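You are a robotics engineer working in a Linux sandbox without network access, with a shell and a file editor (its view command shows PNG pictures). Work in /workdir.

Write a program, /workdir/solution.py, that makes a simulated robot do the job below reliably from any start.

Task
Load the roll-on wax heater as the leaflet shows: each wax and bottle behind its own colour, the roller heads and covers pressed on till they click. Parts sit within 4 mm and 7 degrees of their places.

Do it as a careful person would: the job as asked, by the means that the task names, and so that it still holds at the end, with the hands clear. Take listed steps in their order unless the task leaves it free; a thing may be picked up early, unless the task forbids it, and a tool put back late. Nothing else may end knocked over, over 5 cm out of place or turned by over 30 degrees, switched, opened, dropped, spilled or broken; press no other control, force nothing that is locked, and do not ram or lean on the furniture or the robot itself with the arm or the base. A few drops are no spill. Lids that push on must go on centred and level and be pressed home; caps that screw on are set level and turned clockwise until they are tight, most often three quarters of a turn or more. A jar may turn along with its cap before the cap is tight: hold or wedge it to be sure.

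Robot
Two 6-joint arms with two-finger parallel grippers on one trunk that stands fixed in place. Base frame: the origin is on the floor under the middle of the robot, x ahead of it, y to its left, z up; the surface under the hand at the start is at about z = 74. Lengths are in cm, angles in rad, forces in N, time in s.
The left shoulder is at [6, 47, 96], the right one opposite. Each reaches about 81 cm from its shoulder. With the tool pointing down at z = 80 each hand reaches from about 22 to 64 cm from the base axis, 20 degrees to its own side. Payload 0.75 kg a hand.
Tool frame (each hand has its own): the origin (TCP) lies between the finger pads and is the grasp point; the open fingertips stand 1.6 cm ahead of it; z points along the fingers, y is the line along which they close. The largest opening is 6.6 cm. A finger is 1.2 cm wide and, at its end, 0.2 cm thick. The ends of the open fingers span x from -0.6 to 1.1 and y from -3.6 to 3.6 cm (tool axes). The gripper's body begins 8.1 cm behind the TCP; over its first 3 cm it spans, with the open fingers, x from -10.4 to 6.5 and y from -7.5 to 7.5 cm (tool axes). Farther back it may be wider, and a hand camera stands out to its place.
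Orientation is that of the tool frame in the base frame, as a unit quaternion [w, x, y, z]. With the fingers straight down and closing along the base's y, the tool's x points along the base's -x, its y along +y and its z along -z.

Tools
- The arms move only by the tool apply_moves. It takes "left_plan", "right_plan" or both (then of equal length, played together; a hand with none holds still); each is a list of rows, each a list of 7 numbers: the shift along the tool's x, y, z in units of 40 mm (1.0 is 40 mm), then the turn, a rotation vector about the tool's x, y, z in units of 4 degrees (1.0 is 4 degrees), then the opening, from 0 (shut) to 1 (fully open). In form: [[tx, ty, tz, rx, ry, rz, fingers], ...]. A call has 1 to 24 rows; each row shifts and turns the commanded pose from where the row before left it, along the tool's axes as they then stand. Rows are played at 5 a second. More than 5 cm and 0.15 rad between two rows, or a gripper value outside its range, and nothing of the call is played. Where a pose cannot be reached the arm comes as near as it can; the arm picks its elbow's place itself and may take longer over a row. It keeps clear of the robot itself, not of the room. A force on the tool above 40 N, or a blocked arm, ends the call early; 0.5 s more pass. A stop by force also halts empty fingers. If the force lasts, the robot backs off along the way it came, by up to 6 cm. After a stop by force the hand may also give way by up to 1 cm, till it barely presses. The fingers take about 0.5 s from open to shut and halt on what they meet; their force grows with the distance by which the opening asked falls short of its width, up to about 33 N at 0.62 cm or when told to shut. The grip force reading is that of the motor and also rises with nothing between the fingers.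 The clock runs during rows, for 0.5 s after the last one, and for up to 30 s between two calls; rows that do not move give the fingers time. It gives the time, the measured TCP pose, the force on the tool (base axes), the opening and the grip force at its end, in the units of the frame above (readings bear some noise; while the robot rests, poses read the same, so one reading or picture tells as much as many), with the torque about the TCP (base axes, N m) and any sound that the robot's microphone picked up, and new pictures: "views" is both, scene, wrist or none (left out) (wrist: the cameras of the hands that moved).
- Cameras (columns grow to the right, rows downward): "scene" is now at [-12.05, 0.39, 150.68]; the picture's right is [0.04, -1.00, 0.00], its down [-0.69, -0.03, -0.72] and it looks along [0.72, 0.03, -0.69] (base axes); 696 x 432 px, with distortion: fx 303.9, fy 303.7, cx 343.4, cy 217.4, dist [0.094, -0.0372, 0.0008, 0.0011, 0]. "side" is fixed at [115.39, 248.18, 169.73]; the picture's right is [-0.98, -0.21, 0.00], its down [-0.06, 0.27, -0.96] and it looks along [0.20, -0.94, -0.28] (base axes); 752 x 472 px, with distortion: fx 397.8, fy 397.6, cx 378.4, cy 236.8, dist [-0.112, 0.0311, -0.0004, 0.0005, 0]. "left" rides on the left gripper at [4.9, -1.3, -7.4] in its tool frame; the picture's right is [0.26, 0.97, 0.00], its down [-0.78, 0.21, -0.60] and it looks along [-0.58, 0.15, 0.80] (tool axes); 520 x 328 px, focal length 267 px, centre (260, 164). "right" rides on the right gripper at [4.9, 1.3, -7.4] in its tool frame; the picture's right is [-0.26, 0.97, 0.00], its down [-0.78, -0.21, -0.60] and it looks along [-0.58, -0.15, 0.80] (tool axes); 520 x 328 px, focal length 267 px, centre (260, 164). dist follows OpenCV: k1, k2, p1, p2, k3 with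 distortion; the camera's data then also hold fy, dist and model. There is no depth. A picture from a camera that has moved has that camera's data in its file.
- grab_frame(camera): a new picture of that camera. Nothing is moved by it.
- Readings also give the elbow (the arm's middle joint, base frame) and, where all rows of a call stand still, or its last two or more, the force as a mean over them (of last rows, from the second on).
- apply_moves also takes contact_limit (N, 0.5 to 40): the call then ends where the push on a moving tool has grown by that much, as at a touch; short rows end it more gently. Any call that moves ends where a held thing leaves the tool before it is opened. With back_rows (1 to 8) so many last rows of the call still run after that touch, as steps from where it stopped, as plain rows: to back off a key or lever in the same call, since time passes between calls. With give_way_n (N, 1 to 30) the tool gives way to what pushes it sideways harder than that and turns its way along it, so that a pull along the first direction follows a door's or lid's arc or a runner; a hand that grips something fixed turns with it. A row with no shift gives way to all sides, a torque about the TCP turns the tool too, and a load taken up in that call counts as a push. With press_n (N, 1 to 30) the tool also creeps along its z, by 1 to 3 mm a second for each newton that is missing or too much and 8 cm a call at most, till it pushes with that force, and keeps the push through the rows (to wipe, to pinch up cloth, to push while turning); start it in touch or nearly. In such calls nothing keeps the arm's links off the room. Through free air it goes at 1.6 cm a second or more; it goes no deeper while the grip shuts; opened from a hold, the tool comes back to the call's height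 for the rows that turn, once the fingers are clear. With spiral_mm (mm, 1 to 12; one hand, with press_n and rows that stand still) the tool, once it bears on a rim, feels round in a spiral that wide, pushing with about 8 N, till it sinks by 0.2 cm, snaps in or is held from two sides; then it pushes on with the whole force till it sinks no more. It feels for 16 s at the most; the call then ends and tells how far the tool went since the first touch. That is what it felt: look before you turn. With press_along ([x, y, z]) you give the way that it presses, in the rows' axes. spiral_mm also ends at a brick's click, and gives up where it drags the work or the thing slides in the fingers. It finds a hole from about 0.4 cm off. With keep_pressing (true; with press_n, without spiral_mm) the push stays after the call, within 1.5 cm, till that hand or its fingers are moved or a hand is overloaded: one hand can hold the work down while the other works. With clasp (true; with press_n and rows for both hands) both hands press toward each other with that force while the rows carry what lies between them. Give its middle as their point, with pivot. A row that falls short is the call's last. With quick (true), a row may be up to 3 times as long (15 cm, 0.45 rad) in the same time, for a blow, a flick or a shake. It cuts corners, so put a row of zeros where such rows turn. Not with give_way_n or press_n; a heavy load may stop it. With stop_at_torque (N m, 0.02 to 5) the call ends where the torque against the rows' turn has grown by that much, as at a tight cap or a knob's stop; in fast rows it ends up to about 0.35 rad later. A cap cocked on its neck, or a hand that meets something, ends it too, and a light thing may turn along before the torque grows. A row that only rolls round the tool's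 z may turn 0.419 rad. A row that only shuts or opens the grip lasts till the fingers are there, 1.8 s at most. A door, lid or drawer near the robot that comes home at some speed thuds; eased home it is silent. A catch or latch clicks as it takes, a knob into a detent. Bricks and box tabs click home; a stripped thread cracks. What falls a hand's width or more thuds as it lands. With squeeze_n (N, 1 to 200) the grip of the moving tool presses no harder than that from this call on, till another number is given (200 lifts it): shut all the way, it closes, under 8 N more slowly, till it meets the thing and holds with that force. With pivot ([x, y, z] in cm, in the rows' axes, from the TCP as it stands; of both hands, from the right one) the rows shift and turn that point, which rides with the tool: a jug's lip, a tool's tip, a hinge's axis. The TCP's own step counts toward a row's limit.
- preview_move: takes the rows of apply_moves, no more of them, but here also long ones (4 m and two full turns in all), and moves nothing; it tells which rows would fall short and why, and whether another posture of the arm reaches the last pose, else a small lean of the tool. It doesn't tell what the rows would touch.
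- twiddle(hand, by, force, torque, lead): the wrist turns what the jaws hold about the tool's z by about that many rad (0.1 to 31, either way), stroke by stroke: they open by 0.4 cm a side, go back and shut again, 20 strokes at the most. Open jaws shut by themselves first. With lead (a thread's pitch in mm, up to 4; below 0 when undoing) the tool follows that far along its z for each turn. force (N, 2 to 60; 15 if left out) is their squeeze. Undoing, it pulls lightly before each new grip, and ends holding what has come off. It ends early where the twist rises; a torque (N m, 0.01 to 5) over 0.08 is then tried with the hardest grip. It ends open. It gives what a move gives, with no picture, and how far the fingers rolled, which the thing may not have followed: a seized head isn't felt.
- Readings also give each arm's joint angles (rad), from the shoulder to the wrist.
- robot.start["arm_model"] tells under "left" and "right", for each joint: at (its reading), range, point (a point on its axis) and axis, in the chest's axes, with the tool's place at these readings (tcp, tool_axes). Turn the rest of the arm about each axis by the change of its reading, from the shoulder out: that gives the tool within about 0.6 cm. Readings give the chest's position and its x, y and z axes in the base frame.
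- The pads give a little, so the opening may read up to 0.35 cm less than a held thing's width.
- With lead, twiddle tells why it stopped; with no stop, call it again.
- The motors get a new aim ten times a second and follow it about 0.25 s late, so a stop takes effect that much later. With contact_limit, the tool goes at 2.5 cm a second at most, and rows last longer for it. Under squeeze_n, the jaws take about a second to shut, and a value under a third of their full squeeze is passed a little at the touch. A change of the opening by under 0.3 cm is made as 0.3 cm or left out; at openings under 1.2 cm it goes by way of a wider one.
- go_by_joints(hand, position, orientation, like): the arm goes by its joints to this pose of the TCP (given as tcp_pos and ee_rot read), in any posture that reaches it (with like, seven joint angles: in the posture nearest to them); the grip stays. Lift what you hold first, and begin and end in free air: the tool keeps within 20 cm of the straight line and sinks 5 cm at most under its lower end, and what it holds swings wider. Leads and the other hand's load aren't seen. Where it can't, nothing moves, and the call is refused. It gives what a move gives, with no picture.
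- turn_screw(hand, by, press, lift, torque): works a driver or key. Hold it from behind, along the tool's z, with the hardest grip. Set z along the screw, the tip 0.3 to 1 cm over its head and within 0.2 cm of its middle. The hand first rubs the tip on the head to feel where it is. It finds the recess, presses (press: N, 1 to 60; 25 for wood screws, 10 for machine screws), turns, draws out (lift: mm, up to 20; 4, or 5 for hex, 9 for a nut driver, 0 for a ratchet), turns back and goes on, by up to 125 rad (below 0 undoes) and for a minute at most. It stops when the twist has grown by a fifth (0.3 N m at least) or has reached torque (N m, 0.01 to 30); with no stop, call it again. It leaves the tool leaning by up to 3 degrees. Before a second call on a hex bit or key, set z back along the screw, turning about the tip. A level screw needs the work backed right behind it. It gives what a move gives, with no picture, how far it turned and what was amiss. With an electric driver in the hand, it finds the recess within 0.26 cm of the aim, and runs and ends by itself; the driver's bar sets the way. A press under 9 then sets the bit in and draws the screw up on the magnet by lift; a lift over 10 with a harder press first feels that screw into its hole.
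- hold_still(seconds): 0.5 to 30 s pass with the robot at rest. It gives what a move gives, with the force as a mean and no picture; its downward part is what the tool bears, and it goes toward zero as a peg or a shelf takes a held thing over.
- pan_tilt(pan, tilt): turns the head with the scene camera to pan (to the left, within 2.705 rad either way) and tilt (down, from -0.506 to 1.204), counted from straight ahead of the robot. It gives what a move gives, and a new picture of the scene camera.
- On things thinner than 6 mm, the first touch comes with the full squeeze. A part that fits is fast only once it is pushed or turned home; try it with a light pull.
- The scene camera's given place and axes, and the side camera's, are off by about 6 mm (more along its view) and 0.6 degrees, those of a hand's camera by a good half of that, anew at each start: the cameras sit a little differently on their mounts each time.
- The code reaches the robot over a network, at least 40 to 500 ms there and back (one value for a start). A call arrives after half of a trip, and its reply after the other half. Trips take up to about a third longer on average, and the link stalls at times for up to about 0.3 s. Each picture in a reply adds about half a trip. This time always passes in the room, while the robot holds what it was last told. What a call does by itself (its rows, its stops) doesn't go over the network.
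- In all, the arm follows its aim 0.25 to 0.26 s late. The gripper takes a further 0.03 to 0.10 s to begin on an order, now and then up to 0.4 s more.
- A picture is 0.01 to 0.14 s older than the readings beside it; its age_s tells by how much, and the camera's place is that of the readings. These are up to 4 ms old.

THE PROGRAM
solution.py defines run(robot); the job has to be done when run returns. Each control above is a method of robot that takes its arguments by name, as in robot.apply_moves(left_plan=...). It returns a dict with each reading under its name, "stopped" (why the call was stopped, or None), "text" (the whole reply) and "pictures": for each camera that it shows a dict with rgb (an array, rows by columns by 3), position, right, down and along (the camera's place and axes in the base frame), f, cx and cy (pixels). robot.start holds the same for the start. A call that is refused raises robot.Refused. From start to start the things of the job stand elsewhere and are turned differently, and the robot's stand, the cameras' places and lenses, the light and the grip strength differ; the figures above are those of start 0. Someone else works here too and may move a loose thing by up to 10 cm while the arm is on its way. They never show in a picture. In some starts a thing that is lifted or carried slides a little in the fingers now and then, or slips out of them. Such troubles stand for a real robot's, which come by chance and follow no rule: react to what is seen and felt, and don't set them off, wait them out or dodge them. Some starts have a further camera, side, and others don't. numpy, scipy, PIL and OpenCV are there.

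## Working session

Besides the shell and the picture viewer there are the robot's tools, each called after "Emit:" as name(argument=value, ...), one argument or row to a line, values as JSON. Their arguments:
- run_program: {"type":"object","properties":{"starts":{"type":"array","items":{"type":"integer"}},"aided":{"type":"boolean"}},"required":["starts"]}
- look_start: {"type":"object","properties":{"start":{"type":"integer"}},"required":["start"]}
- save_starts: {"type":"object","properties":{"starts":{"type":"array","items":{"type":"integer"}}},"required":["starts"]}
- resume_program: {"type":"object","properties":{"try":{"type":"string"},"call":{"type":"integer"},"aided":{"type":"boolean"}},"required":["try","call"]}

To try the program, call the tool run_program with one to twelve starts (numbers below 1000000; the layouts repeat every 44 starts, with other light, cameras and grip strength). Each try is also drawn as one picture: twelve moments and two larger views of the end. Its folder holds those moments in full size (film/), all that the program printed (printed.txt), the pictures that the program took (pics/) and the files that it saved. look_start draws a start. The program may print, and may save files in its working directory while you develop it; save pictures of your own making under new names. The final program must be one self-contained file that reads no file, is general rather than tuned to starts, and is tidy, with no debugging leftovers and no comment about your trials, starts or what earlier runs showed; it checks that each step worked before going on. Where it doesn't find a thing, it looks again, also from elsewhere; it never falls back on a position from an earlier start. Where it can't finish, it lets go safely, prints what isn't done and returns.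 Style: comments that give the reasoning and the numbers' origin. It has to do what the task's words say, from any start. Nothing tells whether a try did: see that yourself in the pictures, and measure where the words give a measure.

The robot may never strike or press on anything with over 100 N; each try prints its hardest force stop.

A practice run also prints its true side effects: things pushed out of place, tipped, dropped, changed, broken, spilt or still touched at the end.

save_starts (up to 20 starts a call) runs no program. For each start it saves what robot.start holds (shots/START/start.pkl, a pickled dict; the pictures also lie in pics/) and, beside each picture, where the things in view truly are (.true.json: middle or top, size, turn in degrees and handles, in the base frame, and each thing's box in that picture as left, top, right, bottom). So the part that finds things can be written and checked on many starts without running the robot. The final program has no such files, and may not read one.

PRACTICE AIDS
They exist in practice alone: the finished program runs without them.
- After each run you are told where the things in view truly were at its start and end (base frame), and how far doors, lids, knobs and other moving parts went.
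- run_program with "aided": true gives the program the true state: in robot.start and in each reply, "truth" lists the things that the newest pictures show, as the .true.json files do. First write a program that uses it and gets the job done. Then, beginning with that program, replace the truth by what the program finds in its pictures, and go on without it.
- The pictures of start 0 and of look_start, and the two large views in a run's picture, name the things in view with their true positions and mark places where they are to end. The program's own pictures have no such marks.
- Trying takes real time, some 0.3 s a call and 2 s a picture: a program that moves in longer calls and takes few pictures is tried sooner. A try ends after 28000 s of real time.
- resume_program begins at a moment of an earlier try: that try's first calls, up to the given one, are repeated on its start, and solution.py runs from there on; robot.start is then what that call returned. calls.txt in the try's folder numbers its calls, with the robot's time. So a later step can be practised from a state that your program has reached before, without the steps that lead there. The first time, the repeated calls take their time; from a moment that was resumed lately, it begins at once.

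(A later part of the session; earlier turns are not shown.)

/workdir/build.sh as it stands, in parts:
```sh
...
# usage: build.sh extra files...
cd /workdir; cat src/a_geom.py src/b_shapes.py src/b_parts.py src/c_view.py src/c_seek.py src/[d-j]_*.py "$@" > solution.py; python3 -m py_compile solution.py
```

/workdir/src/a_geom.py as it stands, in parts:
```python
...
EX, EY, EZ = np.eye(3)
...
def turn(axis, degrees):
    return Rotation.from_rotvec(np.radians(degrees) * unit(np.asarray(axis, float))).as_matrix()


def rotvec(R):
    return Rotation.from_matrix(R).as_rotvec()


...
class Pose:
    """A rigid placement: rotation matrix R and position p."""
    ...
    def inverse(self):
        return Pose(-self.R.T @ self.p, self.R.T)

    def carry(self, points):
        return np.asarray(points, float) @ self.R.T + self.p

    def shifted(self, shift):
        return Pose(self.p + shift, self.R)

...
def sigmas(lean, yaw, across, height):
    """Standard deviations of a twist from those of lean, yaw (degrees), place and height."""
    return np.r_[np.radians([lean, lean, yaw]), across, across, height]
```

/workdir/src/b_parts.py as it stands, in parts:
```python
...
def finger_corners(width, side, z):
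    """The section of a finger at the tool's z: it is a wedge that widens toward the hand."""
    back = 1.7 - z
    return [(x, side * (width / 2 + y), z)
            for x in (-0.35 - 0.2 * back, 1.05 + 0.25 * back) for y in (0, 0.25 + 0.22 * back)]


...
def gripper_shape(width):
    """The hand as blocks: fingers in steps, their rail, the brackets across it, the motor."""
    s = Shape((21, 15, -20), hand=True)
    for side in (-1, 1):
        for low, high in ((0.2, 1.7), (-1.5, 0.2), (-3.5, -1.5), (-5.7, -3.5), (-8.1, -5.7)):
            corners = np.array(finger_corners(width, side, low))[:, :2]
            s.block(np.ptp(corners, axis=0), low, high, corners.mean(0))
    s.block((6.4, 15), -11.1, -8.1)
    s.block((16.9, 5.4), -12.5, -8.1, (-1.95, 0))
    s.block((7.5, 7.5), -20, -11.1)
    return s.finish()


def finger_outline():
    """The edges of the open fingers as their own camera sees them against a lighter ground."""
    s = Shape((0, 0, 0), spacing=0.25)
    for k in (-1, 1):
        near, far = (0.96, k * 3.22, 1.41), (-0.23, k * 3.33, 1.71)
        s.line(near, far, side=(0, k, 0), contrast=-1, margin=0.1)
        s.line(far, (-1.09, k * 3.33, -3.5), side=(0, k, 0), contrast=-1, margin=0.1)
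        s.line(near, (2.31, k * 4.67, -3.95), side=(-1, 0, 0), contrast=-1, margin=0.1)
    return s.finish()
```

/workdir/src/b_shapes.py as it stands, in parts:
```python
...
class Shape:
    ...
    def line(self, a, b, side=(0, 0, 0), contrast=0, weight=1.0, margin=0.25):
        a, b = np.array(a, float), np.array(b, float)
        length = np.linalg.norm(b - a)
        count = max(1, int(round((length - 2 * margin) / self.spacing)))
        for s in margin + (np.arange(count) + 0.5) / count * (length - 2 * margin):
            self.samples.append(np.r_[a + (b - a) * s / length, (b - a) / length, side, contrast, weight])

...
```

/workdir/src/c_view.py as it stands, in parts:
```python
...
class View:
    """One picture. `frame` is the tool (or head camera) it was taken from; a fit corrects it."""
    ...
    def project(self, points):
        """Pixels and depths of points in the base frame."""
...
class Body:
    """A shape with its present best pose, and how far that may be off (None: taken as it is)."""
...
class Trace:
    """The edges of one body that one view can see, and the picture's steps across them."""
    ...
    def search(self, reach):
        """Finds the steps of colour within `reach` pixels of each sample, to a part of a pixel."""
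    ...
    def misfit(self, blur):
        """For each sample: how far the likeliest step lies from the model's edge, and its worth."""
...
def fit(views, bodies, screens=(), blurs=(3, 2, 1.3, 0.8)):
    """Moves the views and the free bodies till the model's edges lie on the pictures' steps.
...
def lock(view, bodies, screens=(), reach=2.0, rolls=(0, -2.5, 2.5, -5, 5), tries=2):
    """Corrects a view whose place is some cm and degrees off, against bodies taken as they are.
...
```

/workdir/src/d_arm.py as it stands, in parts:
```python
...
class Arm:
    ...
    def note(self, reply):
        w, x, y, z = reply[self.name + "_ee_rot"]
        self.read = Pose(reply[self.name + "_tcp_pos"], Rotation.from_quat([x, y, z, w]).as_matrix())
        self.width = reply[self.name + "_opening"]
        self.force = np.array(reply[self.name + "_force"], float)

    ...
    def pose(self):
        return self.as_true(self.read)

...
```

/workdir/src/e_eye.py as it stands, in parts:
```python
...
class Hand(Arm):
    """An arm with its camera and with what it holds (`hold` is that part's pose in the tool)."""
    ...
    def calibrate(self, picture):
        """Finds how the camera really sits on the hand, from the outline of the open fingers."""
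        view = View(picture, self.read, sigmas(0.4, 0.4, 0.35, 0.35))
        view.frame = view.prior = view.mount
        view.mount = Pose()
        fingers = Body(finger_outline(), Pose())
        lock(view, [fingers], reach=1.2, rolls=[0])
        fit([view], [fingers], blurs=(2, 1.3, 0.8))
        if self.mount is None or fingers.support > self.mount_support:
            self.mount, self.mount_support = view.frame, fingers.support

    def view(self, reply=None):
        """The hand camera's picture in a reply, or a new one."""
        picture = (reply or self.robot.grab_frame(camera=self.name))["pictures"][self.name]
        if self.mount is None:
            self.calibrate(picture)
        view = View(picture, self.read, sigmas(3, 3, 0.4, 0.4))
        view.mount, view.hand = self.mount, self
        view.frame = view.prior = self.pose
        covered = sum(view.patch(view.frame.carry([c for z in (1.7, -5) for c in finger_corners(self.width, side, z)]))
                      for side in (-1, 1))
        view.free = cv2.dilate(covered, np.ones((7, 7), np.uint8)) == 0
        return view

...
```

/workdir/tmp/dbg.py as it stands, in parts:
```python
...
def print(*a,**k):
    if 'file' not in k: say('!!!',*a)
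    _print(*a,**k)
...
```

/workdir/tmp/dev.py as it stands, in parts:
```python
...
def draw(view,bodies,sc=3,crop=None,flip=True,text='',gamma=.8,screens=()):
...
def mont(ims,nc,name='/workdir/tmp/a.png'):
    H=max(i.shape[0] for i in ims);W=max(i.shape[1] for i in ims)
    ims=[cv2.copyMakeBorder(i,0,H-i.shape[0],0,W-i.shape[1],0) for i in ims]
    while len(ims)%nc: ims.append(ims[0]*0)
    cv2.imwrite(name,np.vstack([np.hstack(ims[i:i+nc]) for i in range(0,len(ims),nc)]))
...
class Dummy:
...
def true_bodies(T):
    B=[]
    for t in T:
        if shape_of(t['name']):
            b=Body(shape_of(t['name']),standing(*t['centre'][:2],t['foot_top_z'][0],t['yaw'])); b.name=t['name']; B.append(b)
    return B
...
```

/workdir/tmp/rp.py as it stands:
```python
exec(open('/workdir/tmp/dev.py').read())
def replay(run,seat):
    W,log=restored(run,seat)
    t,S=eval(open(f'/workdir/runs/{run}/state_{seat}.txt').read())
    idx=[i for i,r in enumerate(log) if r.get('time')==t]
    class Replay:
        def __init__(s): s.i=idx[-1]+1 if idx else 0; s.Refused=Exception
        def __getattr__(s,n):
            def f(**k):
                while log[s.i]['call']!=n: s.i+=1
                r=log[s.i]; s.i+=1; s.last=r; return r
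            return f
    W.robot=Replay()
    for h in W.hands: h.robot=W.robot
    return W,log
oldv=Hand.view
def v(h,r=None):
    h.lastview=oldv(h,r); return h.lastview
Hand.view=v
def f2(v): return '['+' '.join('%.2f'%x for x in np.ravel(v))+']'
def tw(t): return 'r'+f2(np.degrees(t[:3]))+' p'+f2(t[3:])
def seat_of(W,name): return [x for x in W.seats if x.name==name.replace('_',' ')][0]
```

View /workdir/tmp/a.png

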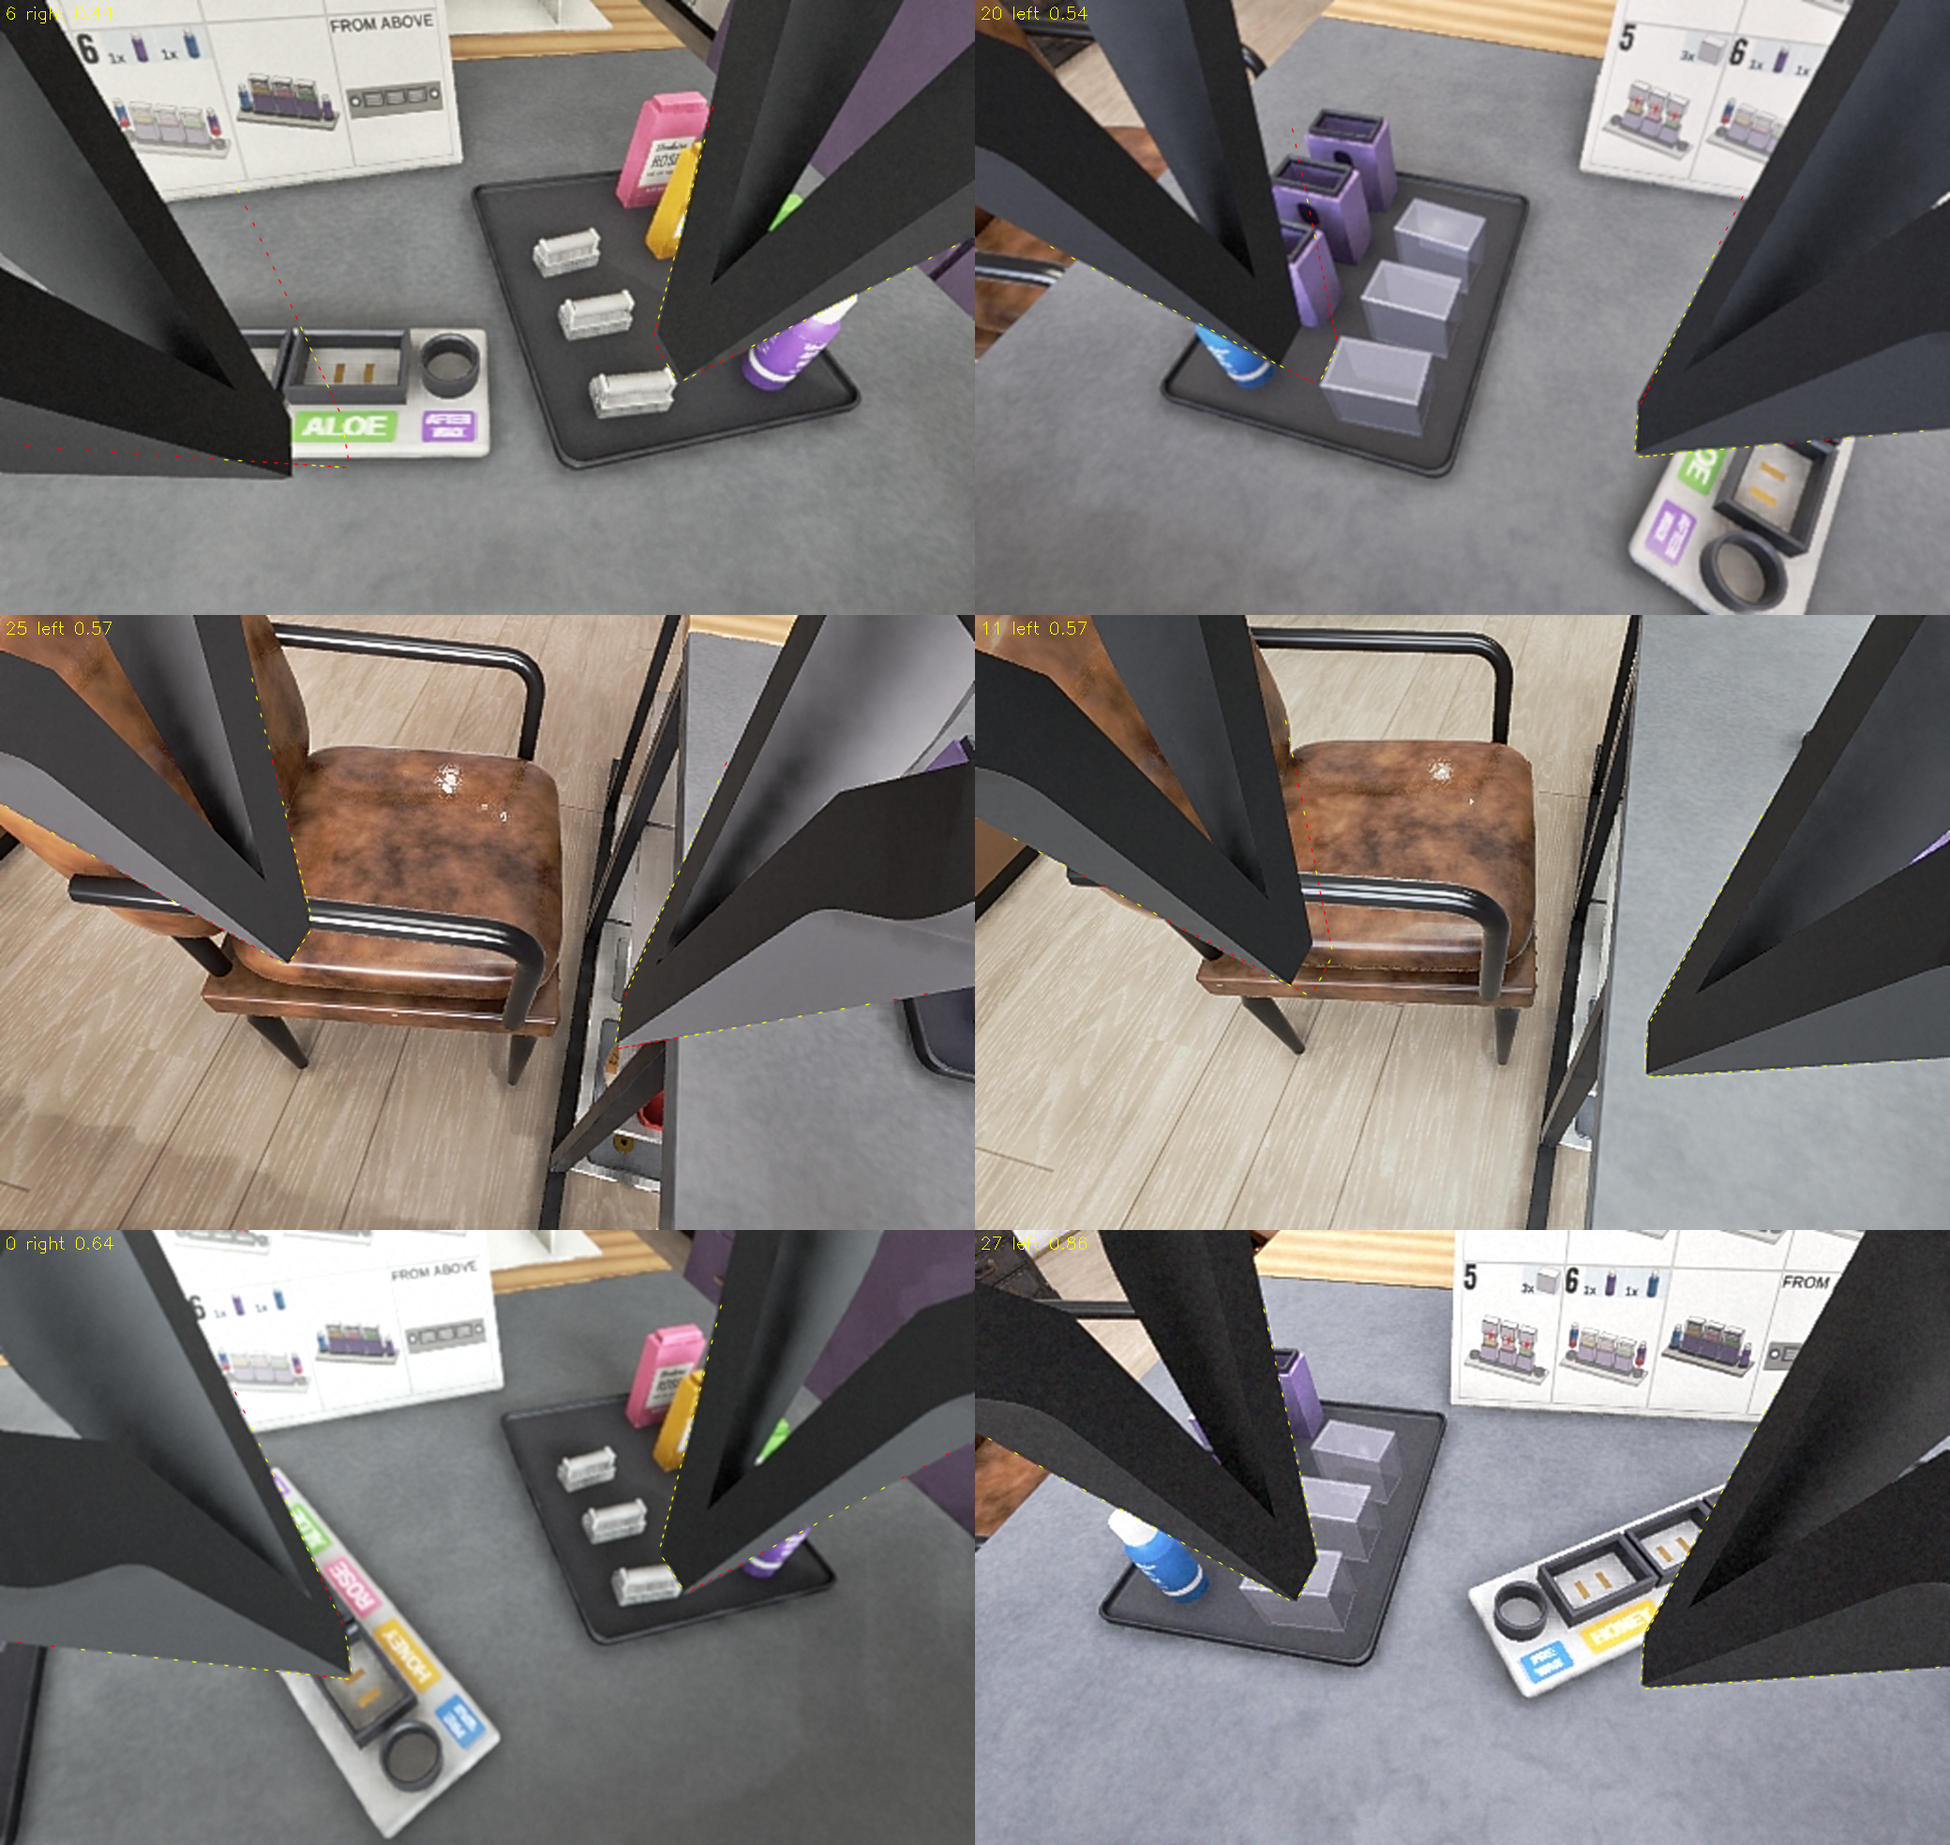

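```bash
cd /workdir && python3 - <<'E'
s=open('src/e_eye.py').read()
a=s.index('        view = View(picture, self.read, sigmas(0.4, 0.4, 0.35, 0.35))'); b=s.index('    def view(self')
s=s[:a]+'''        view = View(picture, self.read, sigmas(0.4, 0.4, 0.35, 0.5))
        view.prior, view.mount, results = view.mount, Pose(), []
        fingers = Body(finger_outline(), Pose())
        # The camera is 9 cm from the fingers: 3 mm along its view shift each of them by 3 pixels.
        for depth in np.linspace(-1.2, 1.2, 9):
            view.frame = view.prior.shifted(depth * view.prior.R[:, 2])
            lock(view, [fingers], reach=1.2, rolls=[0])
            fit([view], [fingers], blurs=(2, 1.3, 0.8))
            results.append((fingers.support, view.frame))
        self.mount_support, self.mount = max(results, key=lambda r: r[0])

'''+s[b:]
s=s.replace('''        if self.mount is None:
            self.calibrate(picture)
''','')
open('src/e_eye.py','w').write(s)
E
cat > tmp/t33.py <<'E'
exec(open('/workdir/tmp/rp.py').read())
from scipy.optimize import least_squares
D=[]
for s in range(40):
    st=pickle.load(open(f'shots/{s}/start.pkl','rb'))
    for n in ('left','right'):
        h=Hand(Dummy(st),n); v=View(st['pictures'][n],h.read,None); nom=v.mount
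        h.calibrate(st['pictures'][n]); v.frame=h.mount; v.mount=Pose()
        b=Body(finger_outline(),Pose()); t=Trace(v,b,[b]); t.search(3); pts,miss,w=t.misfit(.8)
        px=t.pixels+miss[:,None]*t.normal
        S=b.shape.samples; dirs=np.round(S[:,3:6],3); lab=np.cumsum(np.r_[0,np.abs(np.diff(dirs,axis=0)).sum(1)>1e-3])
        k=w>.6; d=nom.inverse()*h.mount
        D.append((nom,np.r_[rotvec(d.R),d.p],(px[k]-v.centre)/v.focal,lab[t.index][k],h.mount_support,s,n))
print(sorted((round(float(d[4]),2),d[5],d[6]) for d in D)[:8]); R=np.array([d[1] for d in D])*[57.3,57.3,57.3,1,1,1]
print(R[::2].mean(0),R[1::2].mean(0),R[::2].std(0),R[1::2].std(0))
pickle.dump([(d[0].p,d[0].R,*d[1:]) for d in D],open('tmp/fo.pkl','wb'))
x0=np.r_[0.96,3.22,1.41,-0.23,3.33,1.71,-1.09,3.33,2.31,4.67]
def res(x,detail=False):
    out=[];TW=[]
    for nom,t0,xy,lab,*_ in D:
        L=[]
        for k in (-1,1):
            m=np.array([1,k,1]); near,far=x[:3]*m,x[3:6]*m
            L+=[(near,far),(far,np.r_[x[6:8],-3.5]*m),(near,np.r_[x[8:10],-3.95]*m)]
        L=np.array(L)
        def r(t):
            cam=nom*Pose(t[3:],Rotation.from_rotvec(t[:3]).as_matrix()); P=cam.inverse().carry(L)
            n=np.cross(P[:,0],P[:,1]); n/=np.linalg.norm(n[:,:2],axis=1)[:,None]
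            return np.r_[(np.c_[xy,np.ones(len(xy))]*n[lab]).sum(1)*267/1.0,t/sigmas(.3,.3,.25,.4)]
        t=t0.copy()
        for _ in range(2):
            r0=r(t); J=np.array([(r(t+1e-5*e)-r0)/1e-5 for e in np.eye(6)]).T; t=t-np.linalg.lstsq(J,r0,rcond=None)[0]
        out.append(r(t)); TW.append(t)
    return (np.array(TW)*[57.3,57.3,57.3,1,1,1],np.sqrt(np.mean(np.concatenate([o[:-6] for o in out])**2))) if detail else np.concatenate(out)
print(res(x0,True)[1])
s=least_squares(res,x0,loss='soft_l1'); print(np.round(s.x,3)); R,e=res(s.x,True); print(e,R[::2].mean(0),R[1::2].mean(0),R[::2].std(0),R[1::2].std(0))
E
time python3 tmp/t33.py
```

```text
[(0.57, 25, 'left'), (0.63, 25, 'right'), (0.65, 0, 'right'), (0.65, 12, 'right'), (0.66, 15, 'right'), (0.68, 14, 'left'), (0.68, 39, 'left'), (0.69, 3, 'left')]
[ 0.31 -0.82 -0.52  0.21 -0.02  0.04] [ 0.27  0.77  0.54 -0.25  0.1   0.02] [0.27 0.22 0.22 0.19 0.2  0.39] [0.35 0.23 0.22 0.2  0.16 0.39]
0.38928061416380627
[ 1.02  3.14  1.2   0.07  3.11  1.11 -1.5   3.53  2.09  5.29]
0.18832801301876634 [ 0.    0.04 -0.1   0.08 -0.04  0.07] [ 0.01 -0.06  0.13 -0.12  0.09  0.05] [0.15 0.14 0.19 0.21 0.23 0.38] [0.2  0.12 0.2  0.21 0.19 0.38]
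real	0m22.103s
user	0m23.083s
sys	0m0.195s
```

```bash
cd /workdir && sed -i 's/^s=least_squares(res,x0,loss=.soft_l1.);/s=least_squares(lambda x:np.r_[res(x),(x[[1,4,2,5]]-[3.3,3.3,1.6,1.6])*[100,100,30,30]],x0,loss="linear");/' tmp/t33.py && python3 tmp/t33.py
```

```text
[(0.57, 25, 'left'), (0.63, 25, 'right'), (0.65, 0, 'right'), (0.65, 12, 'right'), (0.66, 15, 'right'), (0.68, 14, 'left'), (0.68, 39, 'left'), (0.69, 3, 'left')]
[ 0.31 -0.82 -0.52  0.21 -0.02  0.04] [ 0.27  0.77  0.54 -0.25  0.1   0.02] [0.27 0.22 0.22 0.19 0.2  0.39] [0.35 0.23 0.22 0.2  0.16 0.39]
0.38928061416380627
[ 0.84  3.31  1.63 -0.17  3.29  1.57 -1.89  3.74  1.99  5.66]
0.18950185857833882 [ 0.01  0.02 -0.1   0.02 -0.06  0.03] [ 0.02 -0.05  0.13 -0.06  0.07  0.01] [0.15 0.14 0.19 0.22 0.24 0.4 ] [0.2  0.12 0.2  0.22 0.2  0.41]
```

```bash
cd /workdir && python3 - <<'E'
s=open('src/b_parts.py').read()
s=s.replace('near, far = (0.96, k * 3.22, 1.41), (-0.23, k * 3.33, 1.71)','near, far = (0.84, k * 3.3, 1.62), (-0.17, k * 3.3, 1.58)').replace('(-1.09, k * 3.33, -3.5)','(-1.89, k * 3.74, -3.5)').replace('(2.31, k * 4.67, -3.95)','(1.99, k * 5.66, -3.95)')
open('src/b_parts.py','w').write(s)
E
cat > tmp/t34.py <<'E'
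exec(open('/workdir/tmp/rp.py').read())
SH=pickle.load(open('runs/017_start3/shots.pkl','rb')); ims=[]
for n,views,bodies,screens in SH:
    if n not in (int(a) for a in sys.argv[1:]): continue
    for rgb,fr,mo,f,c,free in views:
        v=View(dict(rgb=rgb,f=f[0],cx=c[0]+.5,cy=c[1]+.5,right=EX,down=EY,along=EZ,position=np.zeros(3)),Pose(),None); v.frame=Pose(*fr); v.mount=Pose(*mo)
        im=cv2.resize((255*(rgb[:,:,::-1]/255.)**.6).astype('u1'),None,fx=3,fy=3,interpolation=cv2.INTER_CUBIC)
        P=Pose(*screens[0][2]); w=2*(screens[0][1][0][1]*-1-screens[0][1][0][3]); print(n,w)
        def ln(a,b,col):
            p=((v.project(P.carry([a,b]))[0]+.5)*3).astype(int); cv2.line(im,tuple(p[0]),tuple(p[1]),col,1,cv2.LINE_AA)
        for k in (-1,1):
            for a,b in zip(finger_corners(w,k,1.7),finger_corners(w,k,-8.1)): ln(a,b,(0,255,255))
            d=(w-6.6)/2
            ln((0.84,k*(3.3+d),1.62),(1.99,k*(5.66+d),-3.95),(0,0,255)); ln((-.17,k*(3.3+d),1.58),(-1.89,k*(3.74+d),-3.5),(255,0,255))
        ims.append(im[::-1,::-1][0:750,330:1230])
mont(ims,2)
E
grep " v2" runs/017_start3/debug.txt | cut -c1-12 | tr '\n' ' '; python3 tmp/t34.py 236 211
```

```text
   #47 v2 mi    #61 v2 mi    #73 v2 mi    #87 v2 mi    #98 v2 mi    #112 v2 m    #123 v2 m    #143 v2 m    #154 v2 m    #176 v2 m    #189 v2 m    #211 v2 m    #221 v2 m    #236 v2 m    #247 v2 m    #263 v2 m    #274 v2 m    #290 v2 m    #312 v2 m    #334 v2 m    #357 v2 m    #367 v2 m    #381 v2 m    #392 v2 m    #409 v2 m 211 6.6
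211 6.6
236 6.6
236 6.6
```

View /workdir/tmp/a.png

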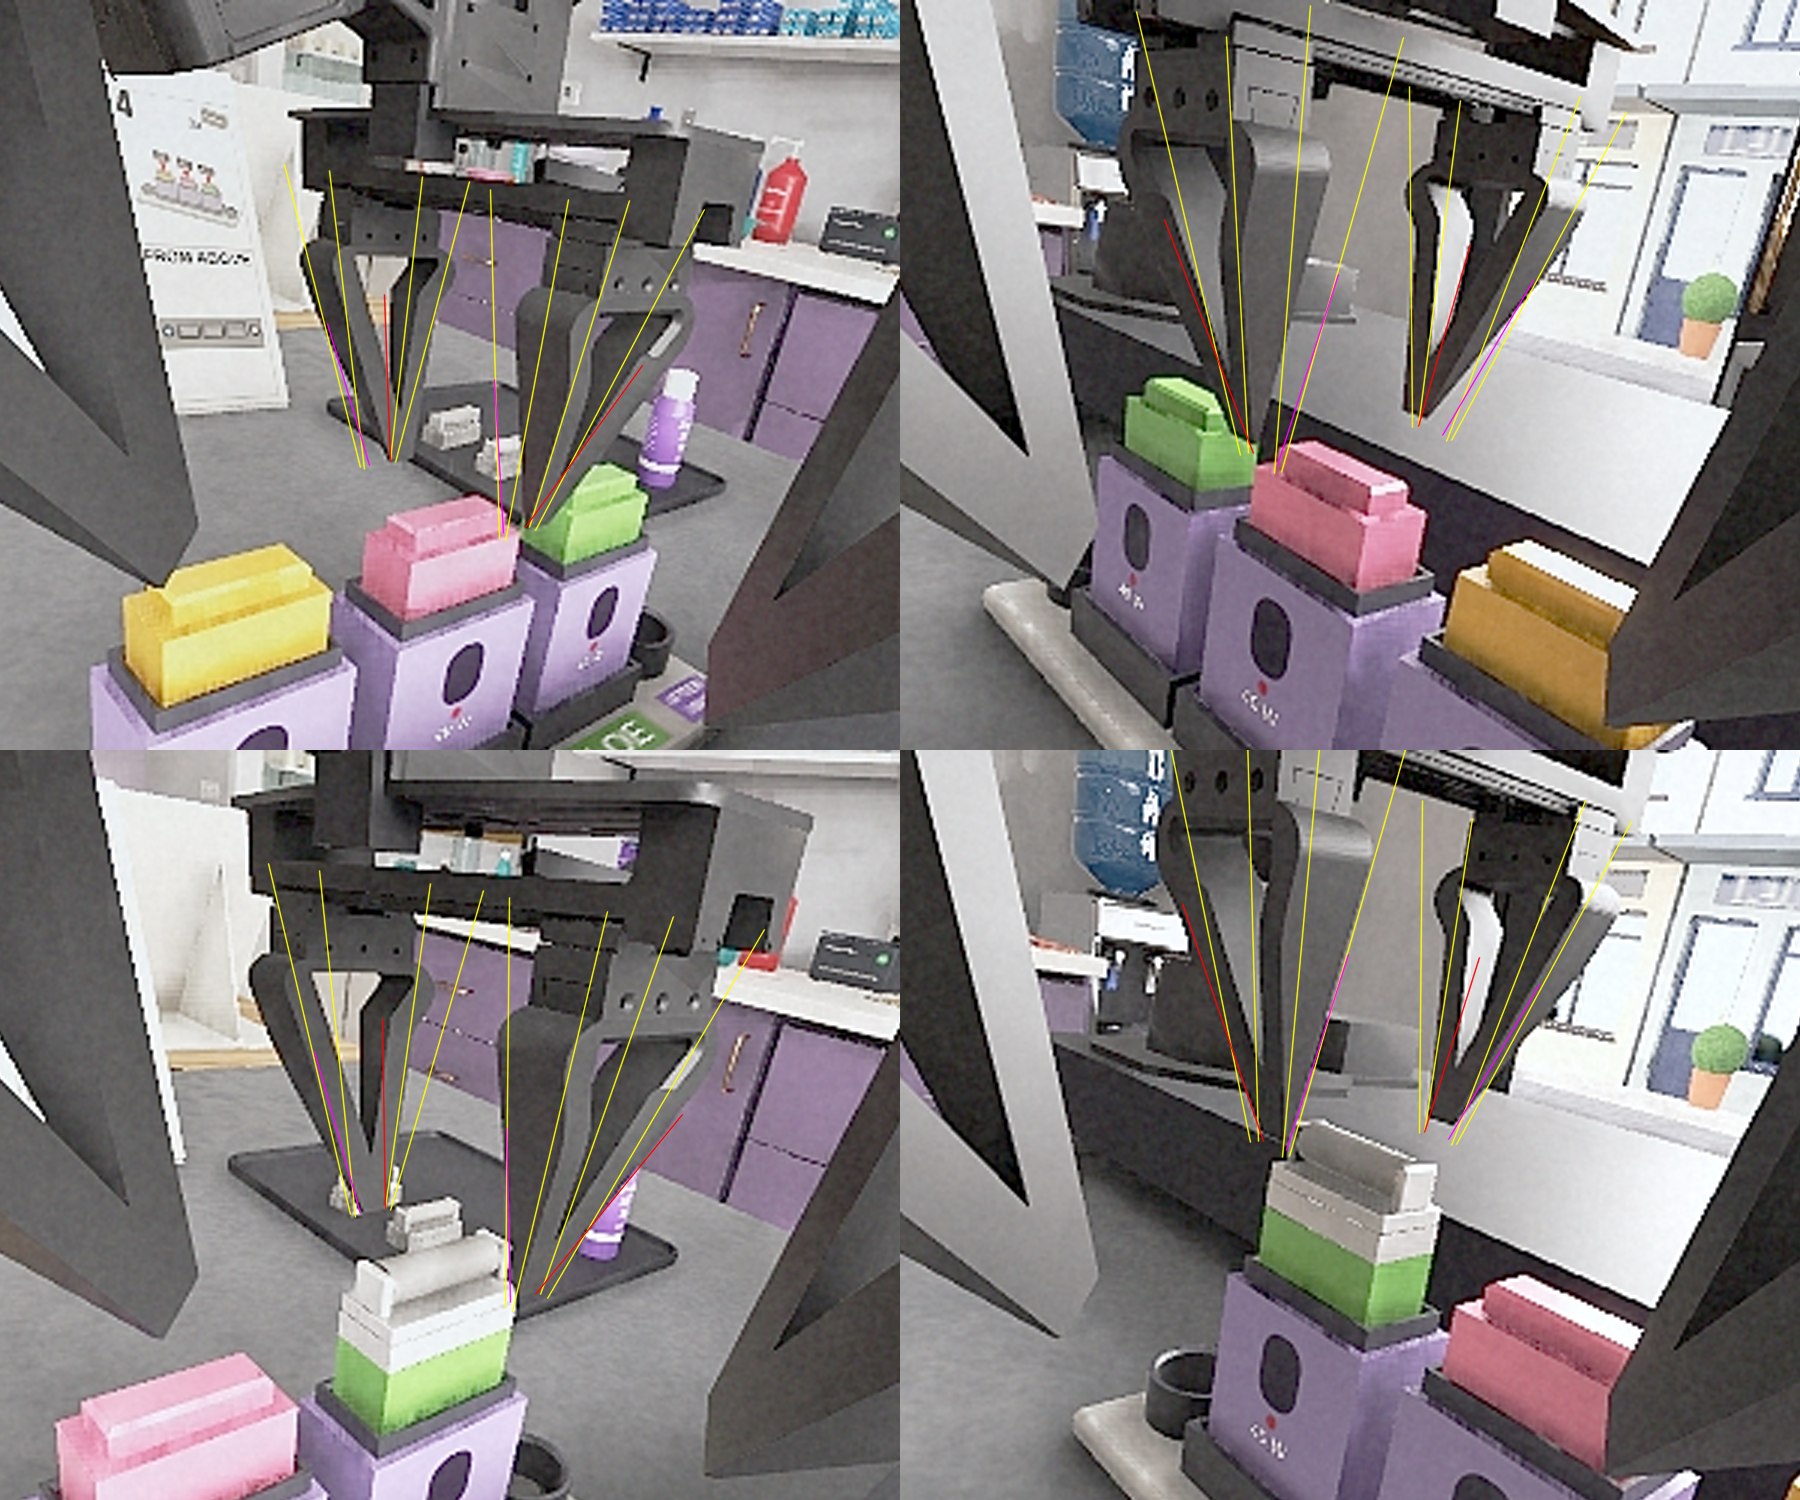

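```bash
cd /workdir && python3 - <<'E'
def sub(f,a,b,n=1):
    s=open(f).read(); assert s.count(a)>=1,(f,a); open(f,'w').write(s.replace(a,b) if n==0 else s.replace(a,b,n))
sub('src/b_parts.py','for x in (-0.35 - 0.2 * back, 1.05 + 0.25 * back) for y in (0, 0.25 + 0.22 * back)]','for x in (-0.3 - 0.3 * back, 0.95 + 0.25 * back) for y in (0, 0.2 + 0.42 * back)]')
sub('src/b_parts.py','''        for low, high in ((0.2, 1.7), (-1.5, 0.2), (-3.5, -1.5), (-5.7, -3.5), (-8.1, -5.7)):
            corners = np.array(finger_corners(width, side, low))[:, :2]
''','''        for high, low in itertools.pairwise((1.7, 0.6, -0.6, -1.8, -3.2, -5, -8.1)):
            corners = np.array(finger_corners(width, side, max((low + high) / 2 - 0.2, -5.5)))[:, :2]
''')
E
python3 --version; cat > tmp/t35.py <<'E'
# ground truth of the hands' errors for all wrist pictures with open fingers
exec(open('/workdir/tmp/rp.py').read())
import os
out=[]
for run in sys.argv[2:]:
    s=int(run.split('start')[1]); st=pickle.load(open(f'shots/{s}/start.pkl','rb')); rob=Dummy(st)
    H={n:Hand(rob,n) for n in ('left','right')}
    for n,h in H.items(): h.calibrate(st['pictures'][n])
    log=pickle.load(open(f'runs/{run}/log.pkl','rb'))
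    for i,r in enumerate(log):
        if r['call']!='apply_moves': continue
        for n in r.get('pictures',{}):
            h=H[n]; h.note(r)
            if h.width<6 or h.read.R[2,2]>-0.75 or h.read.p[0]<36: continue
            B=[b for b in true_bodies(r['truth']) if 'dock' not in b.name and b.pose.p[2]<74.6]
            h.error=(np.zeros(3),np.eye(3)); best=None
            if len(B)<1: continue
            for rx,ry in ((0,0),(3,3),(3,-3),(-3,3),(-3,-3)):
                v=oldv(h,r); v.spread=sigmas(5,5,.7,.7); v.frame=Pose(v.frame.p,v.frame.R@turn(EX,rx)@turn(EY,ry))
                sup=lock(v,B,reach=2.0,tries=3)
                if best is None or sup>best[0]: best=(sup,v)
                if sup>.7: break
            sup,v=best; e=np.r_[np.degrees(rotvec(v.read.R.T@v.frame.R)),v.frame.p-v.read.p]
            out.append((run,i,n,sup,v.frame.p,v.frame.R,h.mount.p,h.mount.R)); print(run,i,n,len(B),'%.2f'%sup,f2(v.read.p),f2(e),flush=True)
pickle.dump(out,open(sys.argv[1],'wb'))
E
(python3 tmp/t35.py tmp/gt1.pkl 017_start1 017_start2 017_start3 > tmp/o1 2>&1 &) ; python3 tmp/t35.py tmp/gt2.pkl 017_start4 017_start5 017_start6 > tmp/o2 2>&1; sleep 45; cat tmp/o1 tmp/o2 | awk 'NR%2==0' | cut -c10- | head -90
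```

```text
Python 3.13.15
1 4 left 14 0.80 [45.50 21.74 99.07] [2.26 1.06 2.21 0.02 0.06 0.10]
1 6 left 14 0.79 [45.76 47.92 98.95] [1.49 -0.51 1.98 -0.05 -0.20 0.09]
1 9 right 14 0.79 [45.27 -16.82 98.99] [0.99 -2.34 -0.13 0.00 -0.16 -0.05]
1 11 right 14 0.75 [45.24 -42.61 99.10] [3.28 -1.31 -0.45 -0.03 -0.00 -0.20]
1 14 right 14 0.70 [48.96 -5.40 82.70] [2.79 2.04 -1.55 -0.22 0.26 -0.09]
1 28 left 14 0.74 [49.54 31.83 85.53] [0.12 -2.20 1.10 -0.01 0.06 -0.03]
1 55 left 13 0.81 [56.40 31.66 85.56] [-0.18 1.88 1.36 -0.01 0.00 -0.09]
2 4 left 14 0.74 [45.12 21.60 98.40] [1.99 1.19 -2.93 0.07 0.16 0.33]
2 6 left 14 0.69 [44.85 47.29 98.40] [1.23 0.54 -2.99 0.23 -0.14 0.27]
2 9 right 14 0.79 [45.23 -16.70 98.62] [-2.45 0.83 -0.78 0.11 -0.06 0.09]
2 11 right 14 0.78 [45.35 -42.67 98.92] [-2.65 -0.70 -0.61 -0.09 -0.01 -0.23]
2 16 left 14 0.00 [52.88 2.78 81.77] [0.00 0.00 0.00 0.00 0.00 0.00]
2 28 right 14 0.40 [41.72 -1.17 81.84] [-0.24 -0.31 -2.70 -0.07 0.07 0.01]
2 40 left 14 0.77 [52.78 36.54 85.13] [0.03 1.32 -3.89 -0.02 -0.02 -0.06]
2 67 left 13 0.77 [59.85 36.40 88.49] [-0.20 1.71 -3.49 0.03 0.03 -0.04]
2 93 left 12 0.71 [65.05 37.20 88.66] [-0.64 -1.26 -3.61 0.01 0.18 0.23]
2 95 left 12 0.81 [65.71 35.34 85.23] [0.27 -1.01 -4.29 -0.02 0.17 -0.11]
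2 122 right 11 0.78 [53.99 -39.62 89.06] [0.66 -2.20 -0.03 -0.05 -0.04 -0.08]
3 3 left 14 0.82 [41.69 11.14 99.68] [0.97 2.18 1.81 0.25 0.86 0.52]
3 5 left 14 0.72 [45.03 34.99 99.31] [-0.67 2.47 1.00 0.27 -0.32 0.38]
3 8 right 14 0.79 [40.25 -9.10 99.20] [-1.55 0.68 -0.39 -0.01 -0.16 0.09]
3 10 right 14 0.81 [45.61 -29.57 98.92] [-1.18 0.21 -0.01 -0.02 0.05 -0.12]
3 13 right 14 0.80 [46.99 -4.01 87.45] [-0.30 1.70 0.23 -0.00 -0.08 0.05]
3 25 right 14 0.87 [41.11 -3.88 87.33] [-0.93 0.35 0.23 -0.03 0.02 -0.04]
3 37 left 14 0.74 [48.38 36.18 88.37] [1.45 -0.91 0.61 -0.05 0.14 -0.15]
3 62 left 13 0.78 [55.27 35.24 88.81] [-1.63 0.59 0.71 -0.03 0.14 -0.22]
3 87 left 12 0.73 [62.17 38.85 88.27] [1.34 -0.41 1.09 -0.01 -0.01 -0.11]
3 113 right 11 0.80 [50.99 -37.85 88.98] [0.31 -0.91 0.34 -0.02 -0.02 -0.10]
3 142 left 10 0.84 [38.81 1.96 89.91] [1.06 -0.94 1.09 0.11 -0.06 0.13]
3 144 right 10 0.80 [57.84 -37.56 87.64] [0.28 -1.04 0.06 -0.04 -0.07 -0.22]
3 177 right 9 0.79 [64.42 -38.86 88.77] [0.56 -0.89 -0.02 0.05 -0.04 -0.15]
3 210 left 8 0.83 [38.80 10.19 89.97] [0.53 -0.85 1.37 0.02 -0.12 0.19]
3 212 right 8 0.84 [44.36 -28.01 80.14] [0.32 -0.81 0.69 -0.04 -0.02 -0.14]
3 236 right 7 0.81 [51.39 -28.18 89.03] [1.00 -1.56 0.88 -0.20 -0.10 -0.23]
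3 262 left 6 0.85 [38.43 9.18 94.60] [0.81 -1.23 1.15 -0.03 -0.00 0.02]
3 265 right 6 0.78 [58.13 -28.98 79.89] [0.78 -0.69 0.28 0.08 -0.06 0.06]
3 290 left 5 0.76 [42.01 27.56 88.62] [2.01 -0.13 0.17 0.14 0.12 0.14]
3 312 left 4 0.83 [49.36 25.18 88.58] [3.30 1.41 0.89 0.24 0.07 0.17]
3 333 right 3 0.85 [38.87 -9.90 88.67] [1.20 -0.09 0.02 0.02 0.05 0.01]
3 335 left 3 0.75 [56.13 25.55 82.76] [-0.90 0.52 0.80 -0.09 0.29 -0.11]
3 358 left 2 0.76 [40.60 35.83 87.11] [0.14 1.85 -0.34 -0.01 0.25 -0.19]
3 382 right 1 0.65 [45.51 -39.57 88.83] [-0.76 0.00 -0.03 0.00 0.08 -0.11]
4 3 left 14 0.83 [41.95 10.83 99.23] [2.85 1.85 -0.17 0.07 0.21 0.55]
4 5 left 14 0.75 [45.19 33.87 99.43] [2.39 0.57 -1.09 0.10 -0.03 -0.01]
4 8 right 14 0.74 [39.82 -8.93 99.94] [-0.74 0.29 -1.47 -0.32 -0.40 -0.66]
4 10 right 14 0.69 [44.99 -29.79 99.68] [-1.02 0.72 -0.97 -0.05 0.12 -0.13]
4 13 right 14 0.72 [50.12 -4.26 87.87] [-0.97 0.97 0.09 -0.20 -0.23 0.40]
4 24 left 14 0.82 [44.93 1.57 87.76] [0.03 2.28 -1.48 -0.13 0.02 -0.02]
4 34 left 14 0.85 [41.02 4.02 88.32] [0.77 -2.84 1.52 0.14 -0.01 0.01]
4 47 left 14 0.78 [49.20 42.92 88.73] [1.14 1.79 -1.68 -0.04 -0.00 -0.08]
4 49 left 14 0.79 [49.46 43.78 86.02] [1.10 1.70 -1.94 -0.05 0.02 -0.12]
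5 4 left 14 0.70 [45.71 21.87 98.51] [1.41 -2.00 -0.70 0.05 -0.08 0.13]
5 6 left 14 0.64 [45.75 47.82 99.41] [-1.10 -1.59 -0.57 0.25 0.09 0.02]
5 9 right 14 0.78 [45.45 -16.76 99.26] [2.52 1.10 1.96 0.09 -0.55 -0.07]
5 11 right 14 0.73 [45.18 -42.56 99.33] [2.10 1.98 1.94 -0.06 -0.07 -0.01]
5 14 right 14 0.61 [48.08 -5.37 82.65] [-2.22 3.73 -4.06 -0.17 0.08 -0.05]
5 25 right 14 0.70 [45.65 -2.61 82.56] [0.50 -0.12 2.08 0.06 -0.05 -0.00]
5 37 left 14 0.68 [55.02 37.44 85.24] [2.59 -0.61 -0.05 0.03 -0.21 -0.06]
5 64 left 13 0.72 [61.87 37.48 84.95] [2.93 -0.60 -0.35 0.00 -0.24 0.01]
5 90 left 12 0.71 [67.47 39.10 84.86] [2.25 -1.93 -0.44 -0.08 -0.11 0.13]
5 116 right 11 0.76 [54.92 -38.43 87.47] [-1.44 1.57 1.31 -0.01 -0.17 -0.14]
5 147 right 10 0.80 [61.91 -41.71 88.83] [2.60 -1.07 1.37 -0.12 0.15 -0.28]
5 157 left 9 0.29 [37.81 18.19 92.18] [-3.77 0.08 -1.99 0.14 -0.01 0.04]
5 197 right 9 0.70 [67.93 -39.17 87.63] [1.79 -1.65 1.04 -0.04 0.06 -0.38]
5 230 right 8 0.78 [48.10 -26.83 88.85] [-0.76 0.70 1.03 0.02 -0.75 -0.18]
5 239 left 7 0.23 [39.22 3.56 90.15] [-3.17 -0.49 0.73 0.04 -0.02 0.07]
5 256 right 7 0.70 [55.38 -27.94 80.01] [-0.33 1.51 -0.20 -0.04 -0.53 -0.31]
5 281 right 6 0.86 [62.62 -33.47 88.74] [2.65 -1.72 1.35 -0.08 0.08 -0.16]
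5 291 left 5 0.59 [38.68 18.69 92.32] [-1.26 0.06 -0.92 0.03 -0.00 0.01]
5 309 left 5 0.66 [47.88 25.41 82.63] [1.43 2.30 -0.14 -0.02 -0.48 0.06]
6 4 left 14 0.80 [45.12 20.88 98.74] [7.17 3.04 -2.57 -0.03 0.39 0.62]
6 6 left 14 0.70 [44.99 46.90 98.89] [6.20 -0.24 -3.81 0.01 -0.40 -0.16]
6 9 right 14 0.75 [44.91 -17.47 100.05] [3.30 -1.20 -0.33 0.04 -0.07 -0.36]
6 11 right 14 0.76 [44.60 -43.21 100.92] [3.55 0.55 -0.71 0.01 -0.14 -0.12]
6 14 left 14 0.79 [51.09 2.57 81.64] [0.26 -3.93 -6.67 0.47 0.38 0.91]
6 37 left 14 0.74 [49.07 41.40 85.26] [0.25 4.77 -6.66 -0.13 0.02 -0.13]
6 77 left 13 0.72 [56.21 41.24 85.32] [0.31 5.03 -5.91 -0.06 0.05 -0.11]
6 104 left 12 0.64 [62.93 43.27 87.66] [-0.76 -4.69 -3.97 0.19 0.02 0.42]
6 106 left 12 0.71 [62.90 42.00 84.95] [0.52 -6.12 -3.80 -0.04 0.23 -0.15]
6 138 right 11 0.79 [52.43 -34.35 90.54] [0.22 3.22 -2.35 0.06 -0.03 -0.18]
```

```bash
cd /workdir && cat > tmp/gt.py <<'E'
exec(open('/workdir/tmp/rp.py').read())
GT=pickle.load(open('tmp/gt1.pkl','rb'))+pickle.load(open('tmp/gt2.pkl','rb'))
_L={}
def case(g):
    run,i,n,sup,p,R,mp,mR=g
    if run not in _L:
        _L.clear(); s=int(run.split('start')[1]); _L[run]=(pickle.load(open(f'runs/{run}/log.pkl','rb')),pickle.load(open(f'shots/{s}/start.pkl','rb')))
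    log,st=_L[run]; r=log[i]; h=Hand(Dummy(st),n); h.mount=Pose(mp,mR); h.note(r)
    v=oldv(h,r); v.frame=Pose(p,R); return h,r,v,[b for b in true_bodies(r['truth']) if 'dock' not in b.name and b.pose.p[2]<74.6]
E
cat > tmp/t36.py <<'E'
exec(open('/workdir/tmp/gt.py').read())
ims=[]
for g in GT:
    if (g[0][-1],g[1]) in (('4',49),('1',28),('6',37),('5',64),('2',95),('3',335)):
        h,r,v,B=case(g); b=min(B,key=lambda b:np.linalg.norm((b.pose.p-v.frame.p)[:2])); b.spread=sigmas(.2,2,.2,.1); fit([v],[b],[x for x in B if x is not b],(1.3,1,.8))
        c=v.project(b.pose.carry((0,0,b.shape.size[2]-1)))[0]; c=np.array([519,327])-c
        ims.append(draw(v,[b],5,crop=(c[0]-70,min(c[1]-85,328-170),140,170),text='%.2f'%b.support,gamma=.6))
mont(ims,3)
E
python3 tmp/t36.py
```

```text
(no output)
```

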